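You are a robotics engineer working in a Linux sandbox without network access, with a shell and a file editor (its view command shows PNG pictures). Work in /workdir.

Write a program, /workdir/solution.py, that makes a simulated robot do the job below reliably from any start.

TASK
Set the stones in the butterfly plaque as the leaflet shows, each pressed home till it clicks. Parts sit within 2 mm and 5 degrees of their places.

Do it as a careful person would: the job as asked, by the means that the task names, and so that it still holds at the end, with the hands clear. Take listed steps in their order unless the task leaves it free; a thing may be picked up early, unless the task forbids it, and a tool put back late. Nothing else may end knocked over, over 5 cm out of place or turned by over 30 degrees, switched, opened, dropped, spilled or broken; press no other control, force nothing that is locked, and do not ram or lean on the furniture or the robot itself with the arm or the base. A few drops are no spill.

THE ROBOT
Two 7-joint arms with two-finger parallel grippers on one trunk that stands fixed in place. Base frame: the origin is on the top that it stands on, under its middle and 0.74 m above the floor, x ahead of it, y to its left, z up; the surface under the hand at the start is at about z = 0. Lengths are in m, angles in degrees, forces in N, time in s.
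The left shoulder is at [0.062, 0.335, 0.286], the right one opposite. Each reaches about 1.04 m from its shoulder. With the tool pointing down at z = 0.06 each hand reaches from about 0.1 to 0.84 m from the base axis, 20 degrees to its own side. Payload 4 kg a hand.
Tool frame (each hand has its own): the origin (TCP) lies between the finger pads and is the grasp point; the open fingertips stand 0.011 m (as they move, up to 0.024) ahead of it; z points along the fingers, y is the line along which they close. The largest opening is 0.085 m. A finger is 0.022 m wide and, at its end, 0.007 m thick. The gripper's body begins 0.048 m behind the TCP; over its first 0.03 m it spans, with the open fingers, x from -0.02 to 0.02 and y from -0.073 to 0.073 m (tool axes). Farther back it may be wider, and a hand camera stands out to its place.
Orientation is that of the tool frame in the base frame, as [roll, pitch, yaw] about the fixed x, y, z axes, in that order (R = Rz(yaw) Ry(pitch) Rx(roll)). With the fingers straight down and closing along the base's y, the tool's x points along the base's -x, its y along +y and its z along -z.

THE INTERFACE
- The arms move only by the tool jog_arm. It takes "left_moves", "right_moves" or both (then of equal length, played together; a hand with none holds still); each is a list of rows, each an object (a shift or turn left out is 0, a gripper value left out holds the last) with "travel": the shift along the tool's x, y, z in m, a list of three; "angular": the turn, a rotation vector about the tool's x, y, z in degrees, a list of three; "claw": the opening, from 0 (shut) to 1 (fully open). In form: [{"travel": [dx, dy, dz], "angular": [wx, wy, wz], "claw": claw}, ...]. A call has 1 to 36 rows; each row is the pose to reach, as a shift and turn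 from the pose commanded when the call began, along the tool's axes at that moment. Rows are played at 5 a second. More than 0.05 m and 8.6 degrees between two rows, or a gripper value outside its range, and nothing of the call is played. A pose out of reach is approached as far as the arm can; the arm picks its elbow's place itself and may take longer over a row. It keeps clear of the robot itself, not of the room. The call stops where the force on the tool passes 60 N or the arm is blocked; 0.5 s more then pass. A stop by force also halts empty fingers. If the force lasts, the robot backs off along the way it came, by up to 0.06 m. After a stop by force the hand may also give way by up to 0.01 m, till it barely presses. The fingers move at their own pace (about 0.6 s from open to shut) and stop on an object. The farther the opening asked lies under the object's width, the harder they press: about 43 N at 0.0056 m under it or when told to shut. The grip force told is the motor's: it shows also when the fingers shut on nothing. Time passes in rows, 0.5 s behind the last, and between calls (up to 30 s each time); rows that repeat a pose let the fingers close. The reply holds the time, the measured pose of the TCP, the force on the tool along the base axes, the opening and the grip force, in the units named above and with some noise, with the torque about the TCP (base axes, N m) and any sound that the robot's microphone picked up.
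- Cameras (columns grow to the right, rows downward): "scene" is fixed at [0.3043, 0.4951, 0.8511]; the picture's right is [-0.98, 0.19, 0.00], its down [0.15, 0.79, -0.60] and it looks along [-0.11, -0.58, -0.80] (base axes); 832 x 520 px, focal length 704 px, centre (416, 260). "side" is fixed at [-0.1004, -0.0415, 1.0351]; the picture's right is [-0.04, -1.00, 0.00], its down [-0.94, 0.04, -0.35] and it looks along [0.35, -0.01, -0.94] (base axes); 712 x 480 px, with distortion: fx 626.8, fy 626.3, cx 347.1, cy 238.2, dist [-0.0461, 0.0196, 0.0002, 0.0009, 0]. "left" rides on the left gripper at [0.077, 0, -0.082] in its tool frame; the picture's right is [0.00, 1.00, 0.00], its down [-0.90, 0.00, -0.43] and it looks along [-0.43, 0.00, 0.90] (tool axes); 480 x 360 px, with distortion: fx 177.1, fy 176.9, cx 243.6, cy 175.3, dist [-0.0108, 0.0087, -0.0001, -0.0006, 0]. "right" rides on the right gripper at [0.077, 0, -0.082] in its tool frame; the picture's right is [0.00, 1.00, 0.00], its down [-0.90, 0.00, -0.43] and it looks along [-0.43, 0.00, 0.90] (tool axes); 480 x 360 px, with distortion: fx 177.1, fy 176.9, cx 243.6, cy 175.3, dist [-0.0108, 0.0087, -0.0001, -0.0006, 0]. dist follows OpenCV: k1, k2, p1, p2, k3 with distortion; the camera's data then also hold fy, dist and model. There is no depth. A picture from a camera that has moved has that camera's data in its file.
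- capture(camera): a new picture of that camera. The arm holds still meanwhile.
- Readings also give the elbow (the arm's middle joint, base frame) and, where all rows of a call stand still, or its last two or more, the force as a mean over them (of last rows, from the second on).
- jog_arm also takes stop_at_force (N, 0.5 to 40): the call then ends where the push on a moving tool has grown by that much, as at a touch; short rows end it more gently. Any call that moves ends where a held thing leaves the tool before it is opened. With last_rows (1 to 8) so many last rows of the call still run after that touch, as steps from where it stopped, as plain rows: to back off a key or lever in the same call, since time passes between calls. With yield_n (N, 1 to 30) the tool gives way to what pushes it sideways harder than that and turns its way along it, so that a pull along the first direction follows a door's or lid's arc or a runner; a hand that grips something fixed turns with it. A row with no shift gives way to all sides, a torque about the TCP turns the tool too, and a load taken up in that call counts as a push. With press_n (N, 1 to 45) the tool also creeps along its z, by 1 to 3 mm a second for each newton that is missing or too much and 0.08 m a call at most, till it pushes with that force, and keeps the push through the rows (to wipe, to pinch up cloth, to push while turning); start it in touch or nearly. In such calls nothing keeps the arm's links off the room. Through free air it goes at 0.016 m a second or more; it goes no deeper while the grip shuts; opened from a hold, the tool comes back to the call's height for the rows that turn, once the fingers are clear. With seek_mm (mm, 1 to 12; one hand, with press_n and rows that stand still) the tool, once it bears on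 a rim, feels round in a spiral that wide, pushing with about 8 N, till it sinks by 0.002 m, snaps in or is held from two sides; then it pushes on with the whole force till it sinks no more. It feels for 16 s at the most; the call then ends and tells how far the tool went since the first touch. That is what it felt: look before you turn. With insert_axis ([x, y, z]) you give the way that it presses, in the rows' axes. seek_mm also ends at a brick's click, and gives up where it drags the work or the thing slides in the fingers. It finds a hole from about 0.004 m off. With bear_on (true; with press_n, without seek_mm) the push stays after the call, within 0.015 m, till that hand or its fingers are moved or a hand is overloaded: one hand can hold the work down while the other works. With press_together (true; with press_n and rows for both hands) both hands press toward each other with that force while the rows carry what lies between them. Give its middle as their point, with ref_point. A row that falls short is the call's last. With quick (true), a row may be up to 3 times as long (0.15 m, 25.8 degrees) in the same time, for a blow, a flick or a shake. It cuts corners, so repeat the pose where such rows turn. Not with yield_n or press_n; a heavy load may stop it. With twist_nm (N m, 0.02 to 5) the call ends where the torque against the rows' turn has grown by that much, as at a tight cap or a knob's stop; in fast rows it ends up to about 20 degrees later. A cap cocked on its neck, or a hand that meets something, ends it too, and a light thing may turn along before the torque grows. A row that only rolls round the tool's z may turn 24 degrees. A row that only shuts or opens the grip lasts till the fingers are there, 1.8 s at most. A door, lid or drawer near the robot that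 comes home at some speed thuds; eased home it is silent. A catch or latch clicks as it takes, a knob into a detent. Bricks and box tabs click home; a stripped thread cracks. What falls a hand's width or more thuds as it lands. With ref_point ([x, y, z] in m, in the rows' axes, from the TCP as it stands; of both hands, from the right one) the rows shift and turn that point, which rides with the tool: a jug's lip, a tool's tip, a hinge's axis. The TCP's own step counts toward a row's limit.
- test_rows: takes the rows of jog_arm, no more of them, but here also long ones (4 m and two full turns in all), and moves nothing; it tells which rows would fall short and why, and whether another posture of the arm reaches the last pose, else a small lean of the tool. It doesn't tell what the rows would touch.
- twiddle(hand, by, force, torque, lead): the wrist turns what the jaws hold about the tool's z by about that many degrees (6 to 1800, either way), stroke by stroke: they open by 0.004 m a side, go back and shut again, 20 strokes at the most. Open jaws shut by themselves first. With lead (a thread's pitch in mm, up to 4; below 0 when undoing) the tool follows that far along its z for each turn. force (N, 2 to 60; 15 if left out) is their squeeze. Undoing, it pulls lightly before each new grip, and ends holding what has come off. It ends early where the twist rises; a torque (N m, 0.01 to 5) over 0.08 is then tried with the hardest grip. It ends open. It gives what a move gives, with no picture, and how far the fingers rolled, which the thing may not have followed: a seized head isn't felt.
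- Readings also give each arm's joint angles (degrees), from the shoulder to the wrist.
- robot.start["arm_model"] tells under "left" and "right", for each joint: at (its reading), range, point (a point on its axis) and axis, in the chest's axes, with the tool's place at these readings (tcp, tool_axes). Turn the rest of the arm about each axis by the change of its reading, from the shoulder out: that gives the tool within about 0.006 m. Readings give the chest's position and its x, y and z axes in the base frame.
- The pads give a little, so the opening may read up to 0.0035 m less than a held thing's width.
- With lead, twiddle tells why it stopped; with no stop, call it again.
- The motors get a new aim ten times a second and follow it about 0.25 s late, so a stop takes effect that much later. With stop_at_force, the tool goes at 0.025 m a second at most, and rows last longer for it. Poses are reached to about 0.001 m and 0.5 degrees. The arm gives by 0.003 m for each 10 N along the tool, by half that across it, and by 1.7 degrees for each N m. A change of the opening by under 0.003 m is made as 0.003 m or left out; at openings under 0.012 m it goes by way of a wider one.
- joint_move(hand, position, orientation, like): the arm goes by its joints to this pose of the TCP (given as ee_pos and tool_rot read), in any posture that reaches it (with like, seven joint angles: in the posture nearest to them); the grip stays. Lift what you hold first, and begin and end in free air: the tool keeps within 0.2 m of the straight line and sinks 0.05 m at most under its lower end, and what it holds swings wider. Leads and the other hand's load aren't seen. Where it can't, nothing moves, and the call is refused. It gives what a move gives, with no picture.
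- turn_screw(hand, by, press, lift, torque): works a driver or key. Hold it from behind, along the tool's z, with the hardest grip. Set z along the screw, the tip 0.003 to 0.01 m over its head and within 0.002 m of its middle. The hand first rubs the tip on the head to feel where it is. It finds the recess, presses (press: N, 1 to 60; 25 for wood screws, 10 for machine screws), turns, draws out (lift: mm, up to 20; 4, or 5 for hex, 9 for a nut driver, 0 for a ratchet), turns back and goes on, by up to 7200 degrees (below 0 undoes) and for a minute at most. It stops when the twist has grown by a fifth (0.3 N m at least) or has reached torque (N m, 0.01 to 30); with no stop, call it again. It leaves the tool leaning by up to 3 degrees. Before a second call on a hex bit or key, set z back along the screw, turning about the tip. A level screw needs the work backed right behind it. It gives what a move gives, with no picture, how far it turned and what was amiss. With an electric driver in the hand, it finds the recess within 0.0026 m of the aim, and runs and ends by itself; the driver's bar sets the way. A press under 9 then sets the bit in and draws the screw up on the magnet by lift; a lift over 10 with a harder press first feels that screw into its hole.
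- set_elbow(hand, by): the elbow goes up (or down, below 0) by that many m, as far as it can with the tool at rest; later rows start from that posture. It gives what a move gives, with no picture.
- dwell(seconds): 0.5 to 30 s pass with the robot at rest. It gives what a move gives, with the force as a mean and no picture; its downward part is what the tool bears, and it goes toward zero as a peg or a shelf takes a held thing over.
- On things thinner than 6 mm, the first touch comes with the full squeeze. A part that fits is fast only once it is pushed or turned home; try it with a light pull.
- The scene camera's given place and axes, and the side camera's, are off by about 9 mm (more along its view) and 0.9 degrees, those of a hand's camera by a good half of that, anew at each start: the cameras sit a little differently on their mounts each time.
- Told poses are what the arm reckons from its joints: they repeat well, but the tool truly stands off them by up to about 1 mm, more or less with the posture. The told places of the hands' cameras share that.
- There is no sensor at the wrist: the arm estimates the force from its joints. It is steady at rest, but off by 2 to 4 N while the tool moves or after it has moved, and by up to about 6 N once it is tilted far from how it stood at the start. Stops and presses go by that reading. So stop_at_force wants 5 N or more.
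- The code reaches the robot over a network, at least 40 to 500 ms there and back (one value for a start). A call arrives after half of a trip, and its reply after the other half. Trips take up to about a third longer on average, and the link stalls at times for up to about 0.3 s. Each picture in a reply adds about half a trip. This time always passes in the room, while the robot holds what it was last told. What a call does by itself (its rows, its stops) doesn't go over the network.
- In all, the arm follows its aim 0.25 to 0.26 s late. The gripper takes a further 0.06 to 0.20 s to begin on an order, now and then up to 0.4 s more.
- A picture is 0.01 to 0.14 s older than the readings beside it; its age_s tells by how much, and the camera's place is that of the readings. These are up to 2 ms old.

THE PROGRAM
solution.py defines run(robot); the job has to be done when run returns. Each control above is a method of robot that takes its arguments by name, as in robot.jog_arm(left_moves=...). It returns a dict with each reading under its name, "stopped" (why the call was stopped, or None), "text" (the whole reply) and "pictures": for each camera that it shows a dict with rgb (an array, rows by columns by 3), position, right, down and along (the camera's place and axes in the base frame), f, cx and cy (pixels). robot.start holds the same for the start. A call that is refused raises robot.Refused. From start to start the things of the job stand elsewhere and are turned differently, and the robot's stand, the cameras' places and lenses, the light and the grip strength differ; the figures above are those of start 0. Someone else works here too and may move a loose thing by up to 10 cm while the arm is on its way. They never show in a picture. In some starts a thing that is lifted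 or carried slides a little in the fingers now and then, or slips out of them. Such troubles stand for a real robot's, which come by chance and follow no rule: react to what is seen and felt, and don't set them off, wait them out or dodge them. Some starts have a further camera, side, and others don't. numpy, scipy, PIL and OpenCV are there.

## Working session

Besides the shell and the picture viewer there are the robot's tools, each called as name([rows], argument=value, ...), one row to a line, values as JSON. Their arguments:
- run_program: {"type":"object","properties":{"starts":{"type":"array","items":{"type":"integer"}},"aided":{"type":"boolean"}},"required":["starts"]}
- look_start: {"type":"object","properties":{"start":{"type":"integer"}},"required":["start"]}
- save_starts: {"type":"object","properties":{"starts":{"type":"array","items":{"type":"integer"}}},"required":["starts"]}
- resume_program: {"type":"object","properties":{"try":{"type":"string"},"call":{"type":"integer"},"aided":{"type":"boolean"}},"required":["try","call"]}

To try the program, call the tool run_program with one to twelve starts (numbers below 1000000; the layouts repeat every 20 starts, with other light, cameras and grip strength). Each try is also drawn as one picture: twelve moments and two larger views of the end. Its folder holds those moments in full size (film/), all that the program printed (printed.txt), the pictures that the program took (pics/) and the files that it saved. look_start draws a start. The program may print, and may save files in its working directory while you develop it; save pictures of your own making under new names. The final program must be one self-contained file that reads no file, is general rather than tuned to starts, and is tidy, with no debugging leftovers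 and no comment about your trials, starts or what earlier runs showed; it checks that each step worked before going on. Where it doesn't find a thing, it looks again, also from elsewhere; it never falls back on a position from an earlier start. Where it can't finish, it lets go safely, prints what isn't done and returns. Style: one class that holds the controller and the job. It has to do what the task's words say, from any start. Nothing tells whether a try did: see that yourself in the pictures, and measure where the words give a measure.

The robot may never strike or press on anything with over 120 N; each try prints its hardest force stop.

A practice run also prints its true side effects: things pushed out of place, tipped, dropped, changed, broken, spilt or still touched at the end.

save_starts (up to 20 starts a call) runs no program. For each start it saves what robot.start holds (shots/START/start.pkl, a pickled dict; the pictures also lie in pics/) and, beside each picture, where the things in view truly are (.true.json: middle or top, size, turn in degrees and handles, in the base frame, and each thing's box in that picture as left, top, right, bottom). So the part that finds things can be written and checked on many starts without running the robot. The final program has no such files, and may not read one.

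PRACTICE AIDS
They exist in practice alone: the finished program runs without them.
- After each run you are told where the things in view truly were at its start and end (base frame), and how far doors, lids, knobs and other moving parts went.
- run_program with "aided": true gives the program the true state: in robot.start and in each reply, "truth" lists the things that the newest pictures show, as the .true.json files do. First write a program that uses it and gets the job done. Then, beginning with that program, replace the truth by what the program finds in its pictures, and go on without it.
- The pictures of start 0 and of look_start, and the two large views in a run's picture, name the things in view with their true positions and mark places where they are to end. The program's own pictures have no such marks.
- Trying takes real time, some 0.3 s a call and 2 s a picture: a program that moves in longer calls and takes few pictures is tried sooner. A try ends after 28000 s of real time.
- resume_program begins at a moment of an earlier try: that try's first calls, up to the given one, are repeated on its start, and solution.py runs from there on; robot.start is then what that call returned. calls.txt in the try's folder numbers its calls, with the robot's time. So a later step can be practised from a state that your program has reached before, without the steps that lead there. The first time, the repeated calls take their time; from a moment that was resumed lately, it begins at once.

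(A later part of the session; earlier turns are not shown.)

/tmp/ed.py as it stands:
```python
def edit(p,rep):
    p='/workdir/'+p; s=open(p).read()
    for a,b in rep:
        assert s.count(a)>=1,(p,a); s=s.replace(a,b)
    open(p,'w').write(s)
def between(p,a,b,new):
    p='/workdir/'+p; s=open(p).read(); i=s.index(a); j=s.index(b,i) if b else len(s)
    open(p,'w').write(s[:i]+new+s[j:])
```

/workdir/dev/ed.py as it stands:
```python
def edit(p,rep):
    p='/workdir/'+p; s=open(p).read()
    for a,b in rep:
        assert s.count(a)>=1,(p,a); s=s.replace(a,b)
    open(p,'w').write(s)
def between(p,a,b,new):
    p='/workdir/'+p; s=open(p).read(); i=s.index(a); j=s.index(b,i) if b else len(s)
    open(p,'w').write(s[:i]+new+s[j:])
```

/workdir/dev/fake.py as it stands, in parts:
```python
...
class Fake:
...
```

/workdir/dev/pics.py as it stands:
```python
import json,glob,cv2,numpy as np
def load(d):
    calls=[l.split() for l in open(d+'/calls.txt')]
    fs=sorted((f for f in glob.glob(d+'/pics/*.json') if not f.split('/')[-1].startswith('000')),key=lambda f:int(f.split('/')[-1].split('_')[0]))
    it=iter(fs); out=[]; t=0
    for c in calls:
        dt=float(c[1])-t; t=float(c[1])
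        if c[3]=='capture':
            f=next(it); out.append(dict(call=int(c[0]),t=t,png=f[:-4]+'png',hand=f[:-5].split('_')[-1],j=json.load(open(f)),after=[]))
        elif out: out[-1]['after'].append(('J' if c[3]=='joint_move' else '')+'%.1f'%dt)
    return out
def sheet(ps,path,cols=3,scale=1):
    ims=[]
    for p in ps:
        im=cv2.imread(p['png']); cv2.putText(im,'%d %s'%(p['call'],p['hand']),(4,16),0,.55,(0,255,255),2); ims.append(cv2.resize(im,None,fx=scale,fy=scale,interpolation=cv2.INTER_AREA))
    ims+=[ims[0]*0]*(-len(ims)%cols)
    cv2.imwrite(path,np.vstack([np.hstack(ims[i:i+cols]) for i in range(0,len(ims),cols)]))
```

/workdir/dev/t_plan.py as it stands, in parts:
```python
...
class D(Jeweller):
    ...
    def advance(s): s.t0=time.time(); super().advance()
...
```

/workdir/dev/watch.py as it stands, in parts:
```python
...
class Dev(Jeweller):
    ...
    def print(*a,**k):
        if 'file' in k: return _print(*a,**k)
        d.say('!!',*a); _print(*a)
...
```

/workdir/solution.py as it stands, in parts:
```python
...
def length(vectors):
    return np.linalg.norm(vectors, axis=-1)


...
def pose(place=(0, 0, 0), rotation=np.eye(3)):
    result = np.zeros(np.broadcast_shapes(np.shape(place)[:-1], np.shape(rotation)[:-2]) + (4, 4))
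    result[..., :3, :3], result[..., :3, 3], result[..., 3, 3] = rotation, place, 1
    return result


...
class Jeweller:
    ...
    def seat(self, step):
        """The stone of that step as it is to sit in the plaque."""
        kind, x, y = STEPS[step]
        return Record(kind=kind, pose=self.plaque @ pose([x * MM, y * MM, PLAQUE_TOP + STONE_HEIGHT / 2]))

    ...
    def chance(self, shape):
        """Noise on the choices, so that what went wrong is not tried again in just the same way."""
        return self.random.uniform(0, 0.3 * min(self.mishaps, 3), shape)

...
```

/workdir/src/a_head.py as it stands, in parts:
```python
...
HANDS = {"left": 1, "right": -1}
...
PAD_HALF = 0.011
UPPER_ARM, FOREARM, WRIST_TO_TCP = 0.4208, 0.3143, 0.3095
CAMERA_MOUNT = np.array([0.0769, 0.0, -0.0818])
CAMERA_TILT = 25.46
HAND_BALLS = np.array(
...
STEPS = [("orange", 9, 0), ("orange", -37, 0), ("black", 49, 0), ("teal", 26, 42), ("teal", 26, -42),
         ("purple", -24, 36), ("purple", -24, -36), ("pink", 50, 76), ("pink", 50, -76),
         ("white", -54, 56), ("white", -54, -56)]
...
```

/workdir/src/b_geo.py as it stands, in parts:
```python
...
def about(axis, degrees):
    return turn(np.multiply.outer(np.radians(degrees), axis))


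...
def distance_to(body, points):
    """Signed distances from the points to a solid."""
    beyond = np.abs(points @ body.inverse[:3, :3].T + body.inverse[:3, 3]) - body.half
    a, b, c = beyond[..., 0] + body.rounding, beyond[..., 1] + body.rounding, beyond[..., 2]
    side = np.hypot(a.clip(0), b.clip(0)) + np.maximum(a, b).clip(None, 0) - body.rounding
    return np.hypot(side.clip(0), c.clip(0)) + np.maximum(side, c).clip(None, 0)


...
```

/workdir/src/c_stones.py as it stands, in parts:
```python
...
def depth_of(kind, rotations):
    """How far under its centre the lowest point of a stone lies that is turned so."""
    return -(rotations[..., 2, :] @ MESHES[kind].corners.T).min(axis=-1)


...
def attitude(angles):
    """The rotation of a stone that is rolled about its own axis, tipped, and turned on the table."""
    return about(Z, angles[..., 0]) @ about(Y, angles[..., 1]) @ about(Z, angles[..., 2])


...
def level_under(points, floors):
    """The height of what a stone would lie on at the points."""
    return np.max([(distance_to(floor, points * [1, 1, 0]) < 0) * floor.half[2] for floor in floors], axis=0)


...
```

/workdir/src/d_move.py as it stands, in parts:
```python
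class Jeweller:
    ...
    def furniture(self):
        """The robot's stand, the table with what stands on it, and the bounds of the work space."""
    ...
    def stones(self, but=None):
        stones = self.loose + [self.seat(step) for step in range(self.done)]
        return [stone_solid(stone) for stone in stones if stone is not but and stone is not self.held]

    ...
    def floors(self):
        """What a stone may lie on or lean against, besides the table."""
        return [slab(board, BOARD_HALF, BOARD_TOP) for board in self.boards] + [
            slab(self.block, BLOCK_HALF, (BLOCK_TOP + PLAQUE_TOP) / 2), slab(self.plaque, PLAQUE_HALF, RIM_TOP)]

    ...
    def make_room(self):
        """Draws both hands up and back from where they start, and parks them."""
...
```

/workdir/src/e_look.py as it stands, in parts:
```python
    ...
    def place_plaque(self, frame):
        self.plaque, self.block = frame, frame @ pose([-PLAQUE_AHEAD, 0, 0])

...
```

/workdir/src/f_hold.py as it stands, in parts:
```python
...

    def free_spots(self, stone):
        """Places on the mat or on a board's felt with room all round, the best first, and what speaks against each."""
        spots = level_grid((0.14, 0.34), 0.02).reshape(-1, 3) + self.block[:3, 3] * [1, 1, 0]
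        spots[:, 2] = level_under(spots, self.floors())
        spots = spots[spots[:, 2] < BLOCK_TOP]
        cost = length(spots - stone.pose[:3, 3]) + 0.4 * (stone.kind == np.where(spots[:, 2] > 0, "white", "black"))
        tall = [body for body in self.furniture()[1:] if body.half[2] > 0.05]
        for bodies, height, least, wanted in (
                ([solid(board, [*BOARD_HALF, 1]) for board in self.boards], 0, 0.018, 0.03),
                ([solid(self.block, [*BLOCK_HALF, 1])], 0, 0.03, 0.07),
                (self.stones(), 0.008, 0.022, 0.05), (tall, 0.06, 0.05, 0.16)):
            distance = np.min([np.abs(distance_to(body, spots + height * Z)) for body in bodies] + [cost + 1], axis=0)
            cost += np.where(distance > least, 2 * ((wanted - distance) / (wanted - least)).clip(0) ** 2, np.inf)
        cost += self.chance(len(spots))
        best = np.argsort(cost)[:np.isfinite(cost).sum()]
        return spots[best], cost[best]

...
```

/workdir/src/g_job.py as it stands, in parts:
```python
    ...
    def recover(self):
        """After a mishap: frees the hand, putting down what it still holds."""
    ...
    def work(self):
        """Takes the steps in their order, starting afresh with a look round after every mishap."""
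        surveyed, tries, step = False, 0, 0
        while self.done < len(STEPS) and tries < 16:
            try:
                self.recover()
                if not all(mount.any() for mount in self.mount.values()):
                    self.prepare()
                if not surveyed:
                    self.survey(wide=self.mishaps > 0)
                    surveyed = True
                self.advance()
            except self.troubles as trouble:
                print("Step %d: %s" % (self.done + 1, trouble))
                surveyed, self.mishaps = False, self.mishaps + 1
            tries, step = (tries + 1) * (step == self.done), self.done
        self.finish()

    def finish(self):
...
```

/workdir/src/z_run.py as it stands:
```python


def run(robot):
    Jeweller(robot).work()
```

```bash
cd /workdir && export OMP_NUM_THREADS=1 OPENBLAS_NUM_THREADS=1 && cp solution.py dev/solution_v035.py && python - <<'E'
exec(open('/workdir/dev/ed.py').read())
edit('src/a_head.py',[("UPPER_ARM, FOREARM, WRIST_TO_TCP = 0.4208, 0.3143, 0.3095\n","UPPER_ARM, FOREARM, WRIST_TO_TCP = 0.4208, 0.3143, 0.3095\nNEAR_REACH, FAR_REACH = 0.26, 0.69\n")])
edit('src/f_hold.py',[
('''    def free_spots(self, stone):
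''','''    def can_fetch(self, kind, spots):
        """Whether there is a hand that easily reaches both the spot and the next setting for that kind of stone."""
        step = next((step for step in range(self.done, len(STEPS)) if STEPS[step][0] == kind), self.done)
        places = np.vstack([spots, self.seat(step).pose[:3, 3]])
        reach = np.array([length((places - arm.points[1])[:, :2]) for arm in self.arms.values()])
        easy = (reach > NEAR_REACH) & (reach < FAR_REACH)
        return (easy[:, :-1] & easy[:, -1:]).any(axis=0)

    def free_spots(self, stone):
'''),
('''        cost += self.chance(len(spots))
''','''        cost += 3 * ~self.can_fetch(stone.kind, spots) + self.chance(len(spots))
''')])
edit('src/g_job.py',[
('''            tries, step = (tries + 1) * (step == self.done), self.done
''','''            tries, step = (tries + 1) * (step == self.done), self.done
            self.mishaps = max(self.mishaps, tries - 2)
'''),
('''"""Takes the steps in their order, starting afresh with a look round after every mishap."""''',
'''"""Takes the steps in their order, with a look round after every trouble; a step that drags on is a mishap."""''')])
E
./build.sh; cat dev/t_plan.py; cat build.sh
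```

```text
"""planner check on the fake robot with the stone poses fitted from the dataset"""
import sys,pickle,time; sys.path.insert(0,'/workdir'); sys.path.insert(0,'/workdir/dev')
import numpy as np, solution as S
from solution import *
from fake import Fake
np.set_printoptions(suppress=True,linewidth=170,precision=1)
import os; os.chdir('/workdir')
FP=pickle.load(open('/workdir/dev/fitposes.pkl','rb'))
class D(Jeweller):
    def measure(s,st): st.measured=True
    def take_aim(s): pass
    def touch(s,h): s.move(shifted(h,.0014*Z)); return .0014
    def press(s): s.clicked=True; return .001
    def look(s): return None
    def set_opening(s,w):
        if w==0: w=s.w
        super().set_opening(w)
    def pick(s,st,way):
        s.w=way.width-.0003; T=st.pose@way.grip; c=np.linalg.inv(way.grip)[:3,3]
        print('  %s tilt %.0f %s lean %.0f slope %.0f alpha %.0f w %.1f gap %.0f u %.1f v %.1f cost %.2f'%(st.kind,tilt_of(st.pose),way.hand[0],np.degrees(np.arcsin(T[2,0])),np.degrees(np.arcsin(T[2,1])),np.degrees(np.arctan2(way.grip[2,0],-way.grip[2,2])),way.width*1e3,(way.opening-way.width)*1e3,-c[0]*1e3,(tip_reach(way.width)-c[2])*1e3,way.cost),'[%.1fs]'%(time.time()-s.t0),end=''); super().pick(st,way)
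    def let_go(s):
        st=s.held; T=s.tool()
        if any(st is o for o in s.loose):
            t=tilt_of(st.pose); P=T@np.linalg.inv(st.grip); lv=st.pose[2,3]-.009
            print(' -> lean %.0f tilt %.0f drop %.1f at'%(np.degrees(np.arcsin(T[2,0])),t,1e3*(P[2,3]-depth_of(st.kind,P[:3,:3])-lv)),(st.pose[:3,3]-s.block[:3,3])*1e3)
            z=st.pose[:3,2]; tgt=Z if t<45 else unit(z*[1,1,0]) if t<120 else -Z; ax=np.cross(z,tgt); R=turn(unit(ax)*np.arccos(np.clip(z@tgt,-1,1)))@st.pose[:3,:3]
            if st.kind not in SYMMETRY: z=R[:,2]; R=attitude(np.degrees([np.arctan2(z[1],z[0]),np.arccos(z[2].clip(-1,1)),0]))
            st.pose=pose([*st.pose[:2,3],lv+depth_of(st.kind,R)],R)
        else: print(' -> set, heading %.0f'%np.degrees(np.arctan2(T[1,0],T[0,0])))
        super().let_go()
    def advance(s): s.t0=time.time(); super().advance()
S.locate=lambda st,v,sh:(st.pose,1)
for n in map(int,sys.argv[1:]):
    f=Fake(n); d=D(f); print('==',n); d.make_room()
    for t in f.T:
        c=np.array(t['centre']); nm=t['name']
        if nm=='setting block': d.place_plaque(pose([c[0]+.001,c[1],0],about(Z,t['yaw']+90)))
        if nm=='stone board': d.boards.append(pose([c[0],c[1],0],about(Z,t['yaw']+90)))
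        if nm.endswith('leaflet'): d.leaflet=pose([c[0],c[1],0],about(Z,t['yaw']+90))@pose([-.097,0,0])
    d.loose=[Record(kind=k,pose=p,measured=False,expected=None,doubtful=False,id=i) for i,(k,p) in enumerate(FP[n])]
    for s_ in d.loose: s_.__class__
    tr=0
    while d.done<11 and tr<5:
        k=d.done; tr+=1
        try: d.advance()
        except RuntimeError as e: print('ERR',e); break
        tr*=k==d.done
    print('done',d.done,round(f.t))
#!/bin/sh
cd /workdir; cat src/[a-y]_*.py ${1:-src/z_run.py} > solution.py; python3 -m py_compile solution.py
```

```bash
cd /workdir && export OMP_NUM_THREADS=1 OPENBLAS_NUM_THREADS=1 && cat > dev/t_reach.py <<'E'
"""planner check: one step, with its stone moved to a random place"""
import sys; args=sys.argv[1:]; sys.argv=sys.argv[:1]
src=open('/workdir/dev/t_plan.py').read().split("for n in map(int")[0]
exec(src)
import builtins,io,contextlib
def trial(seed):
    rg=np.random.default_rng(seed); n=seed%20; f=Fake(n); d=D(f); d.make_room()
    for t in f.T:
        c=np.array(t['centre']); nm=t['name']
        if nm=='setting block': d.place_plaque(pose([c[0]+.001,c[1],0],about(Z,t['yaw']+90)))
        if nm=='stone board': d.boards.append(pose([c[0],c[1],0],about(Z,t['yaw']+90)))
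        if nm.endswith('leaflet'): d.leaflet=pose([c[0],c[1],0],about(Z,t['yaw']+90))@pose([-.097,0,0])
    d.done=k=int(rg.choice([0,1,2,3,4,5,6,7,8,9,10,1,5,6,9,10])); kind=STEPS[k][0]
    pool=[t for t in f.T if t['name'].endswith(' stone')]; rg.shuffle(pool); d.loose=[]
    mine=[t for t in pool if t['name'].startswith(kind)]
    for kk,_,_ in STEPS[k+1:]:
        t=next((t for t in pool if t['name'].startswith(kk)),None)
        if t and kk!=kind: pool.remove(t); d.loose.append(Record(kind=kk,pose=pose(t['centre']),measured=False,expected=None,doubtful=False))
    tip=rg.choice([0,0,90,180]); R=attitude(np.array([rg.uniform(0,360),tip,90*(kind=='orange' and tip==90)],float))
    for _ in range(999):
        a=rg.uniform(0,6.3); p=np.array(mine[rg.integers(len(mine))]['centre'])*[1,1,0]+rg.uniform(.06,.1)*np.array([np.cos(a),np.sin(a),0])
        lv=level_under(p[None],d.floors())[0]; p[2]=lv+depth_of(kind,R)
        if lv<.02 and min(distance_to(b,p+.001*Z) for b in d.furniture()[1:]+d.stones() if not(lv>0 and abs(b.half[2]-.01)<1e-6))>.016: break
    st=Record(kind=kind,pose=pose(p,R),measured=False,expected=None,doubtful=False); d.loose.append(st)
    d.hand=rg.choice(list(HANDS)); tr=0; out=io.StringIO(); err=''
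    with contextlib.redirect_stdout(out):
      while d.done==k and tr<8:
        tr+=1
        try: d.recover(); d.advance()
        except RuntimeError as e: print('ERR',e); err=str(e); d.mishaps+=1; 
        if err.startswith('the fingers') and tr>=2: break
        d.mishaps=max(d.mishaps,tr-2)
    ok=d.done>k; odd=not ok or tr>1+tip//90 or err
    print(seed,'OK' if ok else 'FAIL','step',k+1,kind,'tip',tip,'tries',tr,'at',(p*1e3).round(),'block',(d.block[:2,3]*1e3).round(),err,'ODD' if odd else '',flush=True)
    if odd and len(args)==1: print(out.getvalue())
for seed in range(int(args[0]),int(args[-1])+(len(args)==1)): trial(seed)
E
timeout 570 python dev/t_reach.py 0 400 > /tmp/reach.txt 2>&1; wc -l /tmp/reach.txt; grep -v '  $' /tmp/reach.txt | head -50
```

```text
32 /tmp/reach.txt
4 OK step 2 orange tip 0 tries 2 at [293. 249.  18.] block [330.  30.]  ODD
Traceback (most recent call last):
  File "/workdir/dev/t_reach.py", line 36, in <module>
    for seed in range(int(args[0]),int(args[-1])+(len(args)==1)): trial(seed)
                                                                  ~~~~~^^^^^^
  File "/workdir/dev/t_reach.py", line 22, in trial
    lv=level_under(p[None],d.floors())[0]; p[2]=lv+depth_of(kind,R)
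                           ~~~~~~~~^^
  File "/workdir/solution.py", line 996, in floors
    slab(self.block, BLOCK_HALF, (BLOCK_TOP + PLAQUE_TOP) / 2), slab(self.plaque, PLAQUE_HALF, RIM_TOP)]
    ~~~~^^^^^^^^^^^^^^^^^^^^^^^^^^^^^^^^^^^^^^^^^^^^^^^^^^^^^^
  File "/workdir/solution.py", line 136, in slab
    return solid(pose([*frame[:2, 3], 0], frame[:3, :3]), [*half, top])
                        ~~~~~^^^^^^^
TypeError: 'NoneType' object is not subscriptable
```

```bash
cd /workdir && export OMP_NUM_THREADS=1 OPENBLAS_NUM_THREADS=1 && sed -i "s/if nm=='setting block': d.place/if nm in('setting block','butterfly plaque'): d.place/; s/^    d.done=k=int/    if d.block is None: return\n    d.done=k=int/" dev/t_reach.py && timeout 570 python dev/t_reach.py 19 600 > /tmp/reach.txt 2>&1; wc -l /tmp/reach.txt; grep -v '  $' /tmp/reach.txt | head -50
```

```text
89 /tmp/reach.txt
20 OK step 10 white tip 90 tries 3 at [  50. -192.    8.] block [230. -70.]  ODD
32 OK step 10 white tip 90 tries 3 at [  81. -155.    8.] block [280.  30.]  ODD
40 OK step 9 pink tip 90 tries 3 at [97. 28.  8.] block [230. -70.]  ODD
41 OK step 11 white tip 0 tries 2 at [ 164. -356.    8.] block [ 330. -120.]  ODD
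48 OK step 3 black tip 90 tries 3 at [154. 262.  18.] block [230.  30.]  ODD
49 OK step 1 orange tip 180 tries 4 at [424. 156.   8.] block [330. -20.]  ODD
58 OK step 9 pink tip 0 tries 2 at [ 237. -413.   18.] block [ 281. -120.]  ODD
63 OK step 8 pink tip 0 tries 2 at [ 64. 249.   8.] block [230.  30.]  ODD
75 OK step 11 white tip 180 tries 5 at [ 434. -239.    8.] block [280.  80.] the hand came down 3.9 mm off its goal; nothing stopped it ODD
```

```bash
cd /workdir && export OMP_NUM_THREADS=1 OPENBLAS_NUM_THREADS=1 && for s in 75 49 41 58 4; do python dev/t_reach.py $s; done 2>&1 | cut -c1-200
```

```text
75 OK step 11 white tip 180 tries 5 at [ 434. -239.    8.] block [280.  80.] the hand came down 3.9 mm off its goal; nothing stopped it ODD
  white tilt 180 r lean -23 slope -0 alpha 158 w 16.0 gap 8 u 1.6 v -0.5 cost 4.87 [8.6s]SHORT
ERR the hand came down 11.6 mm off its goal; nothing stopped it
 -> set, heading 147
  white tilt 180 r lean -23 slope -0 alpha 158 w 16.0 gap 8 u 1.6 v -0.5 cost 5.00 [8.3s]SHORT
ERR the hand came down 3.9 mm off its goal; nothing stopped it
 -> set, heading 147
  white tilt 180 r lean -23 slope -0 alpha 158 w 16.0 gap 8 u 1.6 v -0.5 cost 5.09 [8.4s] -> lean 60 tilt 98 drop 1.1 at [-120. -240.    9.]
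  white tilt 90 l lean -15 slope 0 alpha 75 w 16.0 gap 8 u 3.2 v 2.5 cost 2.14 [2.5s] -> lean 60 tilt 15 drop 0.5 at [100. 280.   9.]
  white tilt 0 l lean 0 slope 0 alpha 0 w 16.0 gap 8 u -0.0 v 2.5 cost 0.31 [0.5s] -> set, heading 45

49 OK step 1 orange tip 180 tries 4 at [424. 156.   8.] block [330. -20.]  ODD
  orange tilt 180 r lean -0 slope -0 alpha -180 w 18.0 gap 8 u -0.0 v 3.5 cost 6.78 [3.4s] -> lean 0 tilt 180 drop 0.5 at [140. 260.   9.]
  orange tilt 180 r lean -22 slope -0 alpha 158 w 26.0 gap 8 u 1.6 v -0.5 cost 4.70 [2.5s] -> lean 60 tilt 98 drop 0.5 at [140. 260.   9.]
  orange tilt 90 l lean -15 slope -0 alpha 75 w 26.0 gap 8 u 3.2 v 2.5 cost 1.66 [1.5s] -> lean 60 tilt 15 drop 0.5 at [140. 260.   9.]
  orange tilt 0 l lean -0 slope 0 alpha 0 w 18.0 gap 8 u -0.0 v 2.5 cost 0.24 [0.1s] -> set, heading 180

41 OK step 11 white tip 0 tries 2 at [ 164. -356.    8.] block [ 330. -120.]  ODD
  white tilt 0 l lean -15 slope 0 alpha -15 w 16.0 gap 8 u -4.8 v 3.5 cost 0.84 [8.8s] -> lean -15 tilt 0 drop 0.5 at [ -60. -200.    9.]
  white tilt 0 l lean 0 slope 0 alpha 0 w 16.0 gap 8 u 0.0 v 2.5 cost 0.02 [0.5s] -> set, heading 45

58 OK step 9 pink tip 0 tries 2 at [ 237. -413.   18.] block [ 281. -120.]  ODD
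  pink tilt 0 r lean -15 slope 0 alpha -15 w 16.0 gap 8 u -4.8 v 3.5 cost 0.68 [8.5s] -> lean -15 tilt 0 drop 0.5 at [  60. -300.    9.]
  pink tilt 0 r lean 0 slope 0 alpha 0 w 16.0 gap 8 u -0.0 v 2.5 cost 0.16 [0.5s] -> set, heading 120

4 OK step 2 orange tip 0 tries 2 at [293. 249.  18.] block [330.  30.]  ODD
  orange tilt 0 r lean 0 slope 0 alpha 0 w 26.0 gap 8 u -0.0 v 3.5 cost 0.29 [3.0s] -> lean 0 tilt 0 drop 0.5 at [-120.  180.    9.]
  orange tilt 0 r lean 0 slope 0 alpha 0 w 18.0 gap 8 u -0.0 v 2.5 cost 0.12 [0.0s] -> set, heading 0
```

```bash
cd /workdir
./build.sh; cp solution.py dev/solution_v036.py; awk 'length>120' solution.py
```

```text
(no output)
```

run_program(starts=[140,143,148,209])

```text
start 140: the program ran to its end; ended at 2114 s after 947 calls; force stops 0; side effects: none; picture: runs/039_start140/film.png
truly, at the start (base frame, m): black round stone middle [0.329, 0.08, 0.008], turned -124.0 degrees; orange oval stone middle [0.188, 0.202, 0.008], turned -78.0 degrees; orange oval stone middle [0.309, -0.256, 0.013], turned 107.0 degrees; teal round stone middle [0.252, 0.161, 0.018], turned 25.0 degrees; pink round stone middle [0.168, 0.082, 0.018], turned 179.0 degrees; purple square stone middle [0.238, 0.113, 0.018], turned -166.0 degrees; white round stone middle [0.114, 0.184, 0.008], turned -69.0 degrees; teal round stone middle [0.167, -0.294, 0.018], turned -57.0 degrees; pink round stone middle [0.241, -0.198, 0.008], turned 2.0 degrees; purple square stone middle [0.155, -0.349, 0.009], turned 150.0 degrees; white round stone middle [0.131, -0.219, 0.008], turned 174.0 degrees; butterfly plaque leaflet middle [0.494, 0.024, 0.133], turned -86.0 degrees; stone board middle [0.22, -0.275, 0.005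], turned -90.0 degrees; stone board middle [0.22, 0.135, 0.005], turned -90.0 degrees; butterfly plaque middle [0.231, -0.07, 0.027], turned -90.0 degrees; setting block middle [0.23, -0.07, 0.015], turned -90.0 degrees
truly, at the end (base frame, m): black round stone middle [0.28, -0.07, 0.034], turned -52.0 degrees; orange oval stone middle [0.24, -0.07, 0.034], turned -89.0 degrees; orange oval stone middle [0.194, -0.071, 0.034], turned -88.0 degrees; teal round stone middle [0.257, -0.112, 0.034], turned -21.0 degrees; pink round stone middle [0.282, -0.146, 0.034], turned -102.0 degrees; purple square stone middle [0.207, -0.035, 0.034], turned 180.0 degrees; white round stone middle [0.176, -0.015, 0.034], turned -136.0 degrees; teal round stone middle [0.257, -0.028, 0.034], turned -86.0 degrees; pink round stone middle [0.28, 0.006, 0.034], turned 161.0 degrees; purple square stone middle [0.207, -0.107, 0.034], turned -89.0 degrees; white round stone middle [0.178, -0.127, 0.034], turned 16.0 degrees
Step 3: the black stone lies on its setting and does not click
Step 7: the right arm found no way
All the stones are set.

start 143: the program ran to its end; ended at 1153 s after 618 calls; force stops 0; side effects: none; picture: runs/039_start143/film.png
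truly, at the start (base frame, m): black round stone middle [0.262, 0.215, 0.018], turned 61.0 degrees; orange oval stone middle [0.132, 0.301, 0.008], turned -60.0 degrees; orange oval stone middle [0.288, -0.267, 0.008], turned 101.0 degrees; teal round stone middle [0.312, 0.187, 0.013], turned -58.0 degrees; pink round stone middle [0.131, 0.247, 0.008], turned 149.0 degrees; purple square stone middle [0.231, 0.249, 0.018], turned 74.0 degrees; white round stone middle [0.229, 0.287, 0.018], turned -172.0 degrees; teal round stone middle [0.221, -0.182, 0.018], turned -91.0 degrees; pink round stone middle [0.31, -0.192, 0.008], turned -41.0 degrees; purple square stone middle [0.125, -0.228, 0.008], turned -61.0 degrees; white round stone middle [0.196, -0.109, 0.008], turned -24.0 degrees; butterfly plaque leaflet middle [0.482, 0.088, 0.133], turned -98.0 degrees; stone board middle [0.22, -0.175, 0.005], turned -90.0 degrees; butterfly plaque middle [0.231, 0.03, 0.027], turned -90.0 degrees; setting block middle [0.23, 0.03, 0.015], turned -90.0 degrees; headscarf middle [0.388, -0.468, 0.026], its own corners [[0.467, -0.413, 0.005], [0.434, -0.489, 0.012], [0.344, -0.608, 0.003], [0.31, -0.42, 0.001]], 26% lying open
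truly, at the end (base frame, m): black round stone middle [0.281, 0.03, 0.034], turned 78.0 degrees; orange oval stone middle [0.195, 0.03, 0.034], turned -89.0 degrees; orange oval stone middle [0.241, 0.03, 0.034], turned 91.0 degrees; teal round stone middle [0.258, -0.012, 0.034], turned -67.0 degrees; pink round stone middle [0.282, -0.046, 0.034], turned 170.0 degrees; purple square stone middle [0.207, 0.066, 0.034], turned 0.0 degrees; white round stone middle [0.178, -0.026, 0.034], turned -115.0 degrees; teal round stone middle [0.257, 0.072, 0.034], turned -62.0 degrees; pink round stone middle [0.281, 0.106, 0.034], turned 27.0 degrees; purple square stone middle [0.208, -0.006, 0.034], turned 0.0 degrees; white round stone middle [0.177, 0.086, 0.034], turned 29.0 degrees
All the stones are set.

start 148: the program ran to its end; ended at 2141 s after 930 calls; force stops 0; side effects: none; picture: runs/039_start148/film.png
truly, at the start (base frame, m): black round stone middle [0.228, 0.25, 0.018], turned 132.0 degrees; orange oval stone middle [0.301, 0.219, 0.009], turned 61.0 degrees; orange oval stone middle [0.312, -0.235, 0.009], turned 91.0 degrees; teal round stone middle [0.281, 0.26, 0.018], turned 166.0 degrees; pink round stone middle [0.188, 0.235, 0.018], turned -129.0 degrees; purple square stone middle [0.114, 0.283, 0.008], turned 21.0 degrees; white round stone middle [0.225, 0.192, 0.018], turned -84.0 degrees; teal round stone middle [0.126, -0.206, 0.013], turned -118.0 degrees; pink round stone middle [0.208, -0.212, 0.018], turned 42.0 degrees; purple square stone middle [0.123, -0.113, 0.009], turned -34.0 degrees; white round stone middle [0.194, -0.11, 0.008], turned -178.0 degrees; butterfly plaque leaflet middle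 [0.48, -0.015, 0.133], turned -82.0 degrees; stone board middle [0.217, -0.18, 0.005], turned -89.0 degrees; butterfly plaque middle [0.231, 0.03, 0.027], turned -90.0 degrees; setting block middle [0.23, 0.03, 0.015], turned -90.0 degrees; headscarf middle [0.388, -0.468, 0.026], its own corners [[0.467, -0.413, 0.005], [0.434, -0.489, 0.012], [0.344, -0.608, 0.003], [0.31, -0.42, 0.001]], 26% lying open
truly, at the end (base frame, m): black round stone middle [0.28, 0.03, 0.034], turned 158.0 degrees; orange oval stone middle [0.24, 0.03, 0.034], turned 91.0 degrees; orange oval stone middle [0.194, 0.03, 0.034], turned -89.0 degrees; teal round stone middle [0.257, 0.072, 0.034], turned 92.0 degrees; pink round stone middle [0.28, 0.106, 0.034], turned -126.0 degrees; purple square stone middle [0.207, 0.066, 0.034], turned 0.0 degrees; white round stone middle [0.177, -0.026, 0.034], turned -69.0 degrees; teal round stone middle [0.257, -0.012, 0.034], turned -126.0 degrees; pink round stone middle [0.281, -0.046, 0.034], turned 127.0 degrees; purple square stone middle [0.207, -0.006, 0.034], turned 0.0 degrees; white round stone middle [0.176, 0.086, 0.034], turned 63.0 degrees
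Step 1: the orange stone can't be made out under the hand
Step 2: stopped in row 6 (left hand): the held thing left the tool; the commanded pose is now the measured one
Step 3: the black stone is not where it was seen
All the stones are set.

start 209: the program ran to its end; ended at 1802 s after 786 calls; force stops 0; side effects: none; picture: runs/039_start209/film.png
truly, at the start (base frame, m): black round stone middle [0.293, 0.107, 0.008], turned -147.0 degrees; orange oval stone middle [0.351, 0.137, 0.018], turned 144.0 degrees; orange oval stone middle [0.363, -0.144, 0.008], turned -100.0 degrees; teal round stone middle [0.231, 0.226, 0.013], turned 35.0 degrees; pink round stone middle [0.408, 0.219, 0.008], turned -33.0 degrees; purple square stone middle [0.346, 0.207, 0.018], turned -76.0 degrees; white round stone middle [0.318, 0.252, 0.008], turned 29.0 degrees; teal round stone middle [0.264, -0.321, 0.008], turned 164.0 degrees; pink round stone middle [0.39, -0.269, 0.018], turned 150.0 degrees; purple square stone middle [0.31, -0.193, 0.018], turned 130.0 degrees; white round stone middle [0.41, -0.24, 0.008], turned 83.0 degrees; butterfly plaque leaflet middle [0.582, -0.125, 0.133], turned -86.0 degrees; stone board middle [0.317, -0.225, 0.005], turned -94.0 degrees; butterfly plaque middle [0.331, -0.02, 0.027], turned -90.0 degrees; setting block middle [0.33, -0.02, 0.015], turned -90.0 degrees; stone board middle [0.32, 0.185, 0.005], turned -90.0 degrees
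truly, at the end (base frame, m): black round stone middle [0.381, -0.02, 0.034], turned 73.0 degrees; orange oval stone middle [0.295, -0.02, 0.034], turned 91.0 degrees; orange oval stone middle [0.341, -0.02, 0.034], turned 90.0 degrees; teal round stone middle [0.358, -0.062, 0.034], turned -110.0 degrees; pink round stone middle [0.382, -0.096, 0.034], turned -33.0 degrees; purple square stone middle [0.308, -0.056, 0.034], turned -90.0 degrees; white round stone middle [0.278, -0.076, 0.034], turned -14.0 degrees; teal round stone middle [0.358, 0.022, 0.034], turned -44.0 degrees; pink round stone middle [0.382, 0.056, 0.034], turned -98.0 degrees; purple square stone middle [0.308, 0.016, 0.034], turned 180.0 degrees; white round stone middle [0.278, 0.036, 0.034], turned -48.0 degrees
Step 5: stopped in row 7 (right hand): the held thing left the tool; the commanded pose is now the measured one
All the stones are set.
```

```bash
cd /workdir && cmp solution.py dev/solution_v036.py && echo same && export OMP_NUM_THREADS=1 OPENBLAS_NUM_THREADS=1 && head -3 runs/039_start140/calls.txt && cat > /tmp/l.py <<'E'
import sys; sys.path[:0]=['/workdir','/workdir/dev']
from pics import *
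np.set_printoptions(suppress=True,precision=3,linewidth=200)
P=load('runs/039_start140')
for p in P:
    if 150<p['call']<420: print(p['call'],p['hand'],np.array(p['j']['position']),' '.join(p['after']))
E
python /tmp/l.py
```

```text
same
1 1.7 s jog_arm
2 3.4 s jog_arm
3 8.0 s joint_move
152 right [ 0.405 -0.256  0.106] 5.0 1.9
155 right [ 0.408 -0.25   0.131] 1.7 2.7 1.3 1.5 J7.5 1.5 3.1 1.3 1.5 1.7 3.2
167 right [ 0.348 -0.317  0.137] J8.7 1.5
170 right [ 0.443 -0.338  0.105] 3.3
172 right [ 0.379 -0.432  0.106] 4.0
174 right [ 0.38  -0.225  0.105] 2.5
176 right [ 0.43  -0.285  0.105] 3.3
178 right [ 0.402 -0.379  0.106] 2.5
180 right [ 0.33  -0.387  0.106] 2.0 J4.4 1.5
184 right [ 0.368 -0.407  0.147] 1.8 2.7 1.3 1.4 J4.2 1.5 1.5
192 right [ 0.272 -0.07   0.15 ] 1.7 2.4 6.3 1.1 1.0 1.2 1.4 1.5 1.5 1.7 2.4
204 right [0.354 0.08  0.137] 2.6
206 right [ 0.336 -0.023  0.106] 3.3
208 right [0.334 0.185 0.105] J7.3 1.8
211 right [0.257 0.071 0.106] 4.1
213 right [0.285 0.138 0.106] 3.6
215 right [0.358 0.131 0.105] 6.0
217 right [ 0.271 -0.007  0.106] 19.1 2.9
220 right [0.285 0.143 0.146] 1.8 2.7 1.3 1.5 2.6 1.5 3.0 1.3 1.5 1.7 2.5
232 right [0.177 0.17  0.138] 2.8
234 right [0.106 0.108 0.106] 5.6
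236 right [0.233 0.107 0.105] 3.3
238 right [0.26  0.191 0.106] 3.2
240 right [0.187 0.239 0.107] J6.0 1.5
243 right [0.173 0.081 0.105] 3.9 J7.9 1.5
247 right [0.122 0.17  0.107] 4.1 J5.1 1.5
251 right [0.111 0.151 0.158] 1.8 2.7 1.4 1.5 2.6 1.5
258 right [ 0.202 -0.069  0.15 ] 1.8 3.0 1.0 1.1 1.1 1.1 1.1 1.1 1.1 1.0 1.1 1.5 1.5 1.5 1.5 1.5 3.4 1.1 1.1 1.0 1.1 1.1 1.1 1.1 1.1 1.4 2.1 1.4 1.7 J10.0 1.5
290 right [ 0.366 -0.071  0.383] 4.7
292 right [ 0.242 -0.192  0.229] 2.4
294 right [ 0.195 -0.141  0.229] 2.4
296 right [ 0.32  -0.192  0.23 ] J2.6 1.5
299 right [ 0.264 -0.291  0.229] 3.9
301 right [ 0.19  -0.424  0.229] 3.2
303 right [ 0.274 -0.411  0.212] J3.6 J2.9 1.5
307 right [ 0.152 -0.15   0.229] 2.7
309 right [ 0.29  -0.152  0.212] 3.1
311 right [0.175 0.098 0.212] 2.5
313 right [0.251 0.023 0.212] 2.4
315 right [0.318 0.078 0.212] 2.4
317 right [0.251 0.173 0.213] 2.0
319 right [0.192 0.14  0.212] 2.4
321 right [0.345 0.229 0.213] 3.2
323 right [ 0.174 -0.055  0.26 ] 3.2
325 right [ 0.289 -0.073  0.211] 23.7
327 right [ 0.279 -0.09   0.137] 3.3
329 right [ 0.343 -0.001  0.137] J9.6 1.6
332 right [ 0.253 -0.026  0.105] 2.8
334 right [ 0.221 -0.081  0.105] 3.0 J4.4 J4.4 1.5
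339 right [ 0.338 -0.117  0.106] 26.5 2.5
342 right [ 0.36  -0.15   0.137] 1.8 2.7 1.5 1.5 4.0 3.1 1.3 1.5 1.5 2.3 J2.7 J2.8 1.9
356 right [ 0.329 -0.343  0.137] J8.4 1.5
359 right [ 0.422 -0.321  0.105] 3.3
361 right [ 0.356 -0.222  0.105] 4.6
363 right [ 0.401 -0.413  0.105] 2.9
365 right [ 0.342 -0.398  0.106] 5.7 2.2
368 right [ 0.354 -0.43   0.122] 1.8 2.7 1.3 1.5 5.6 3.1 1.3 1.4 1.7 3.4
379 right [ 0.241 -0.271  0.162] J3.8 1.6
382 right [ 0.363 -0.356  0.156] J7.4 1.5
385 right [ 0.325 -0.236  0.106] 3.2
387 right [ 0.283 -0.132  0.151] 3.3
389 right [ 0.385 -0.274  0.125] 3.4 J9.0 1.5
393 right [ 0.139 -0.172  0.166] J7.2 J4.9 1.5 1.5 3.6 J3.2 J3.2 1.5
402 left [ 0.235 -0.338  0.158] 1.8 2.7 1.5 1.5 2.5 1.4
409 left [ 0.204 -0.089  0.152] 1.7 2.5 1.5 1.5 2.1 1.5 1.5 3.0 1.1 1.1 1.1 1.1 1.5 1.3 1.5 1.7 J3.4 1.5
```

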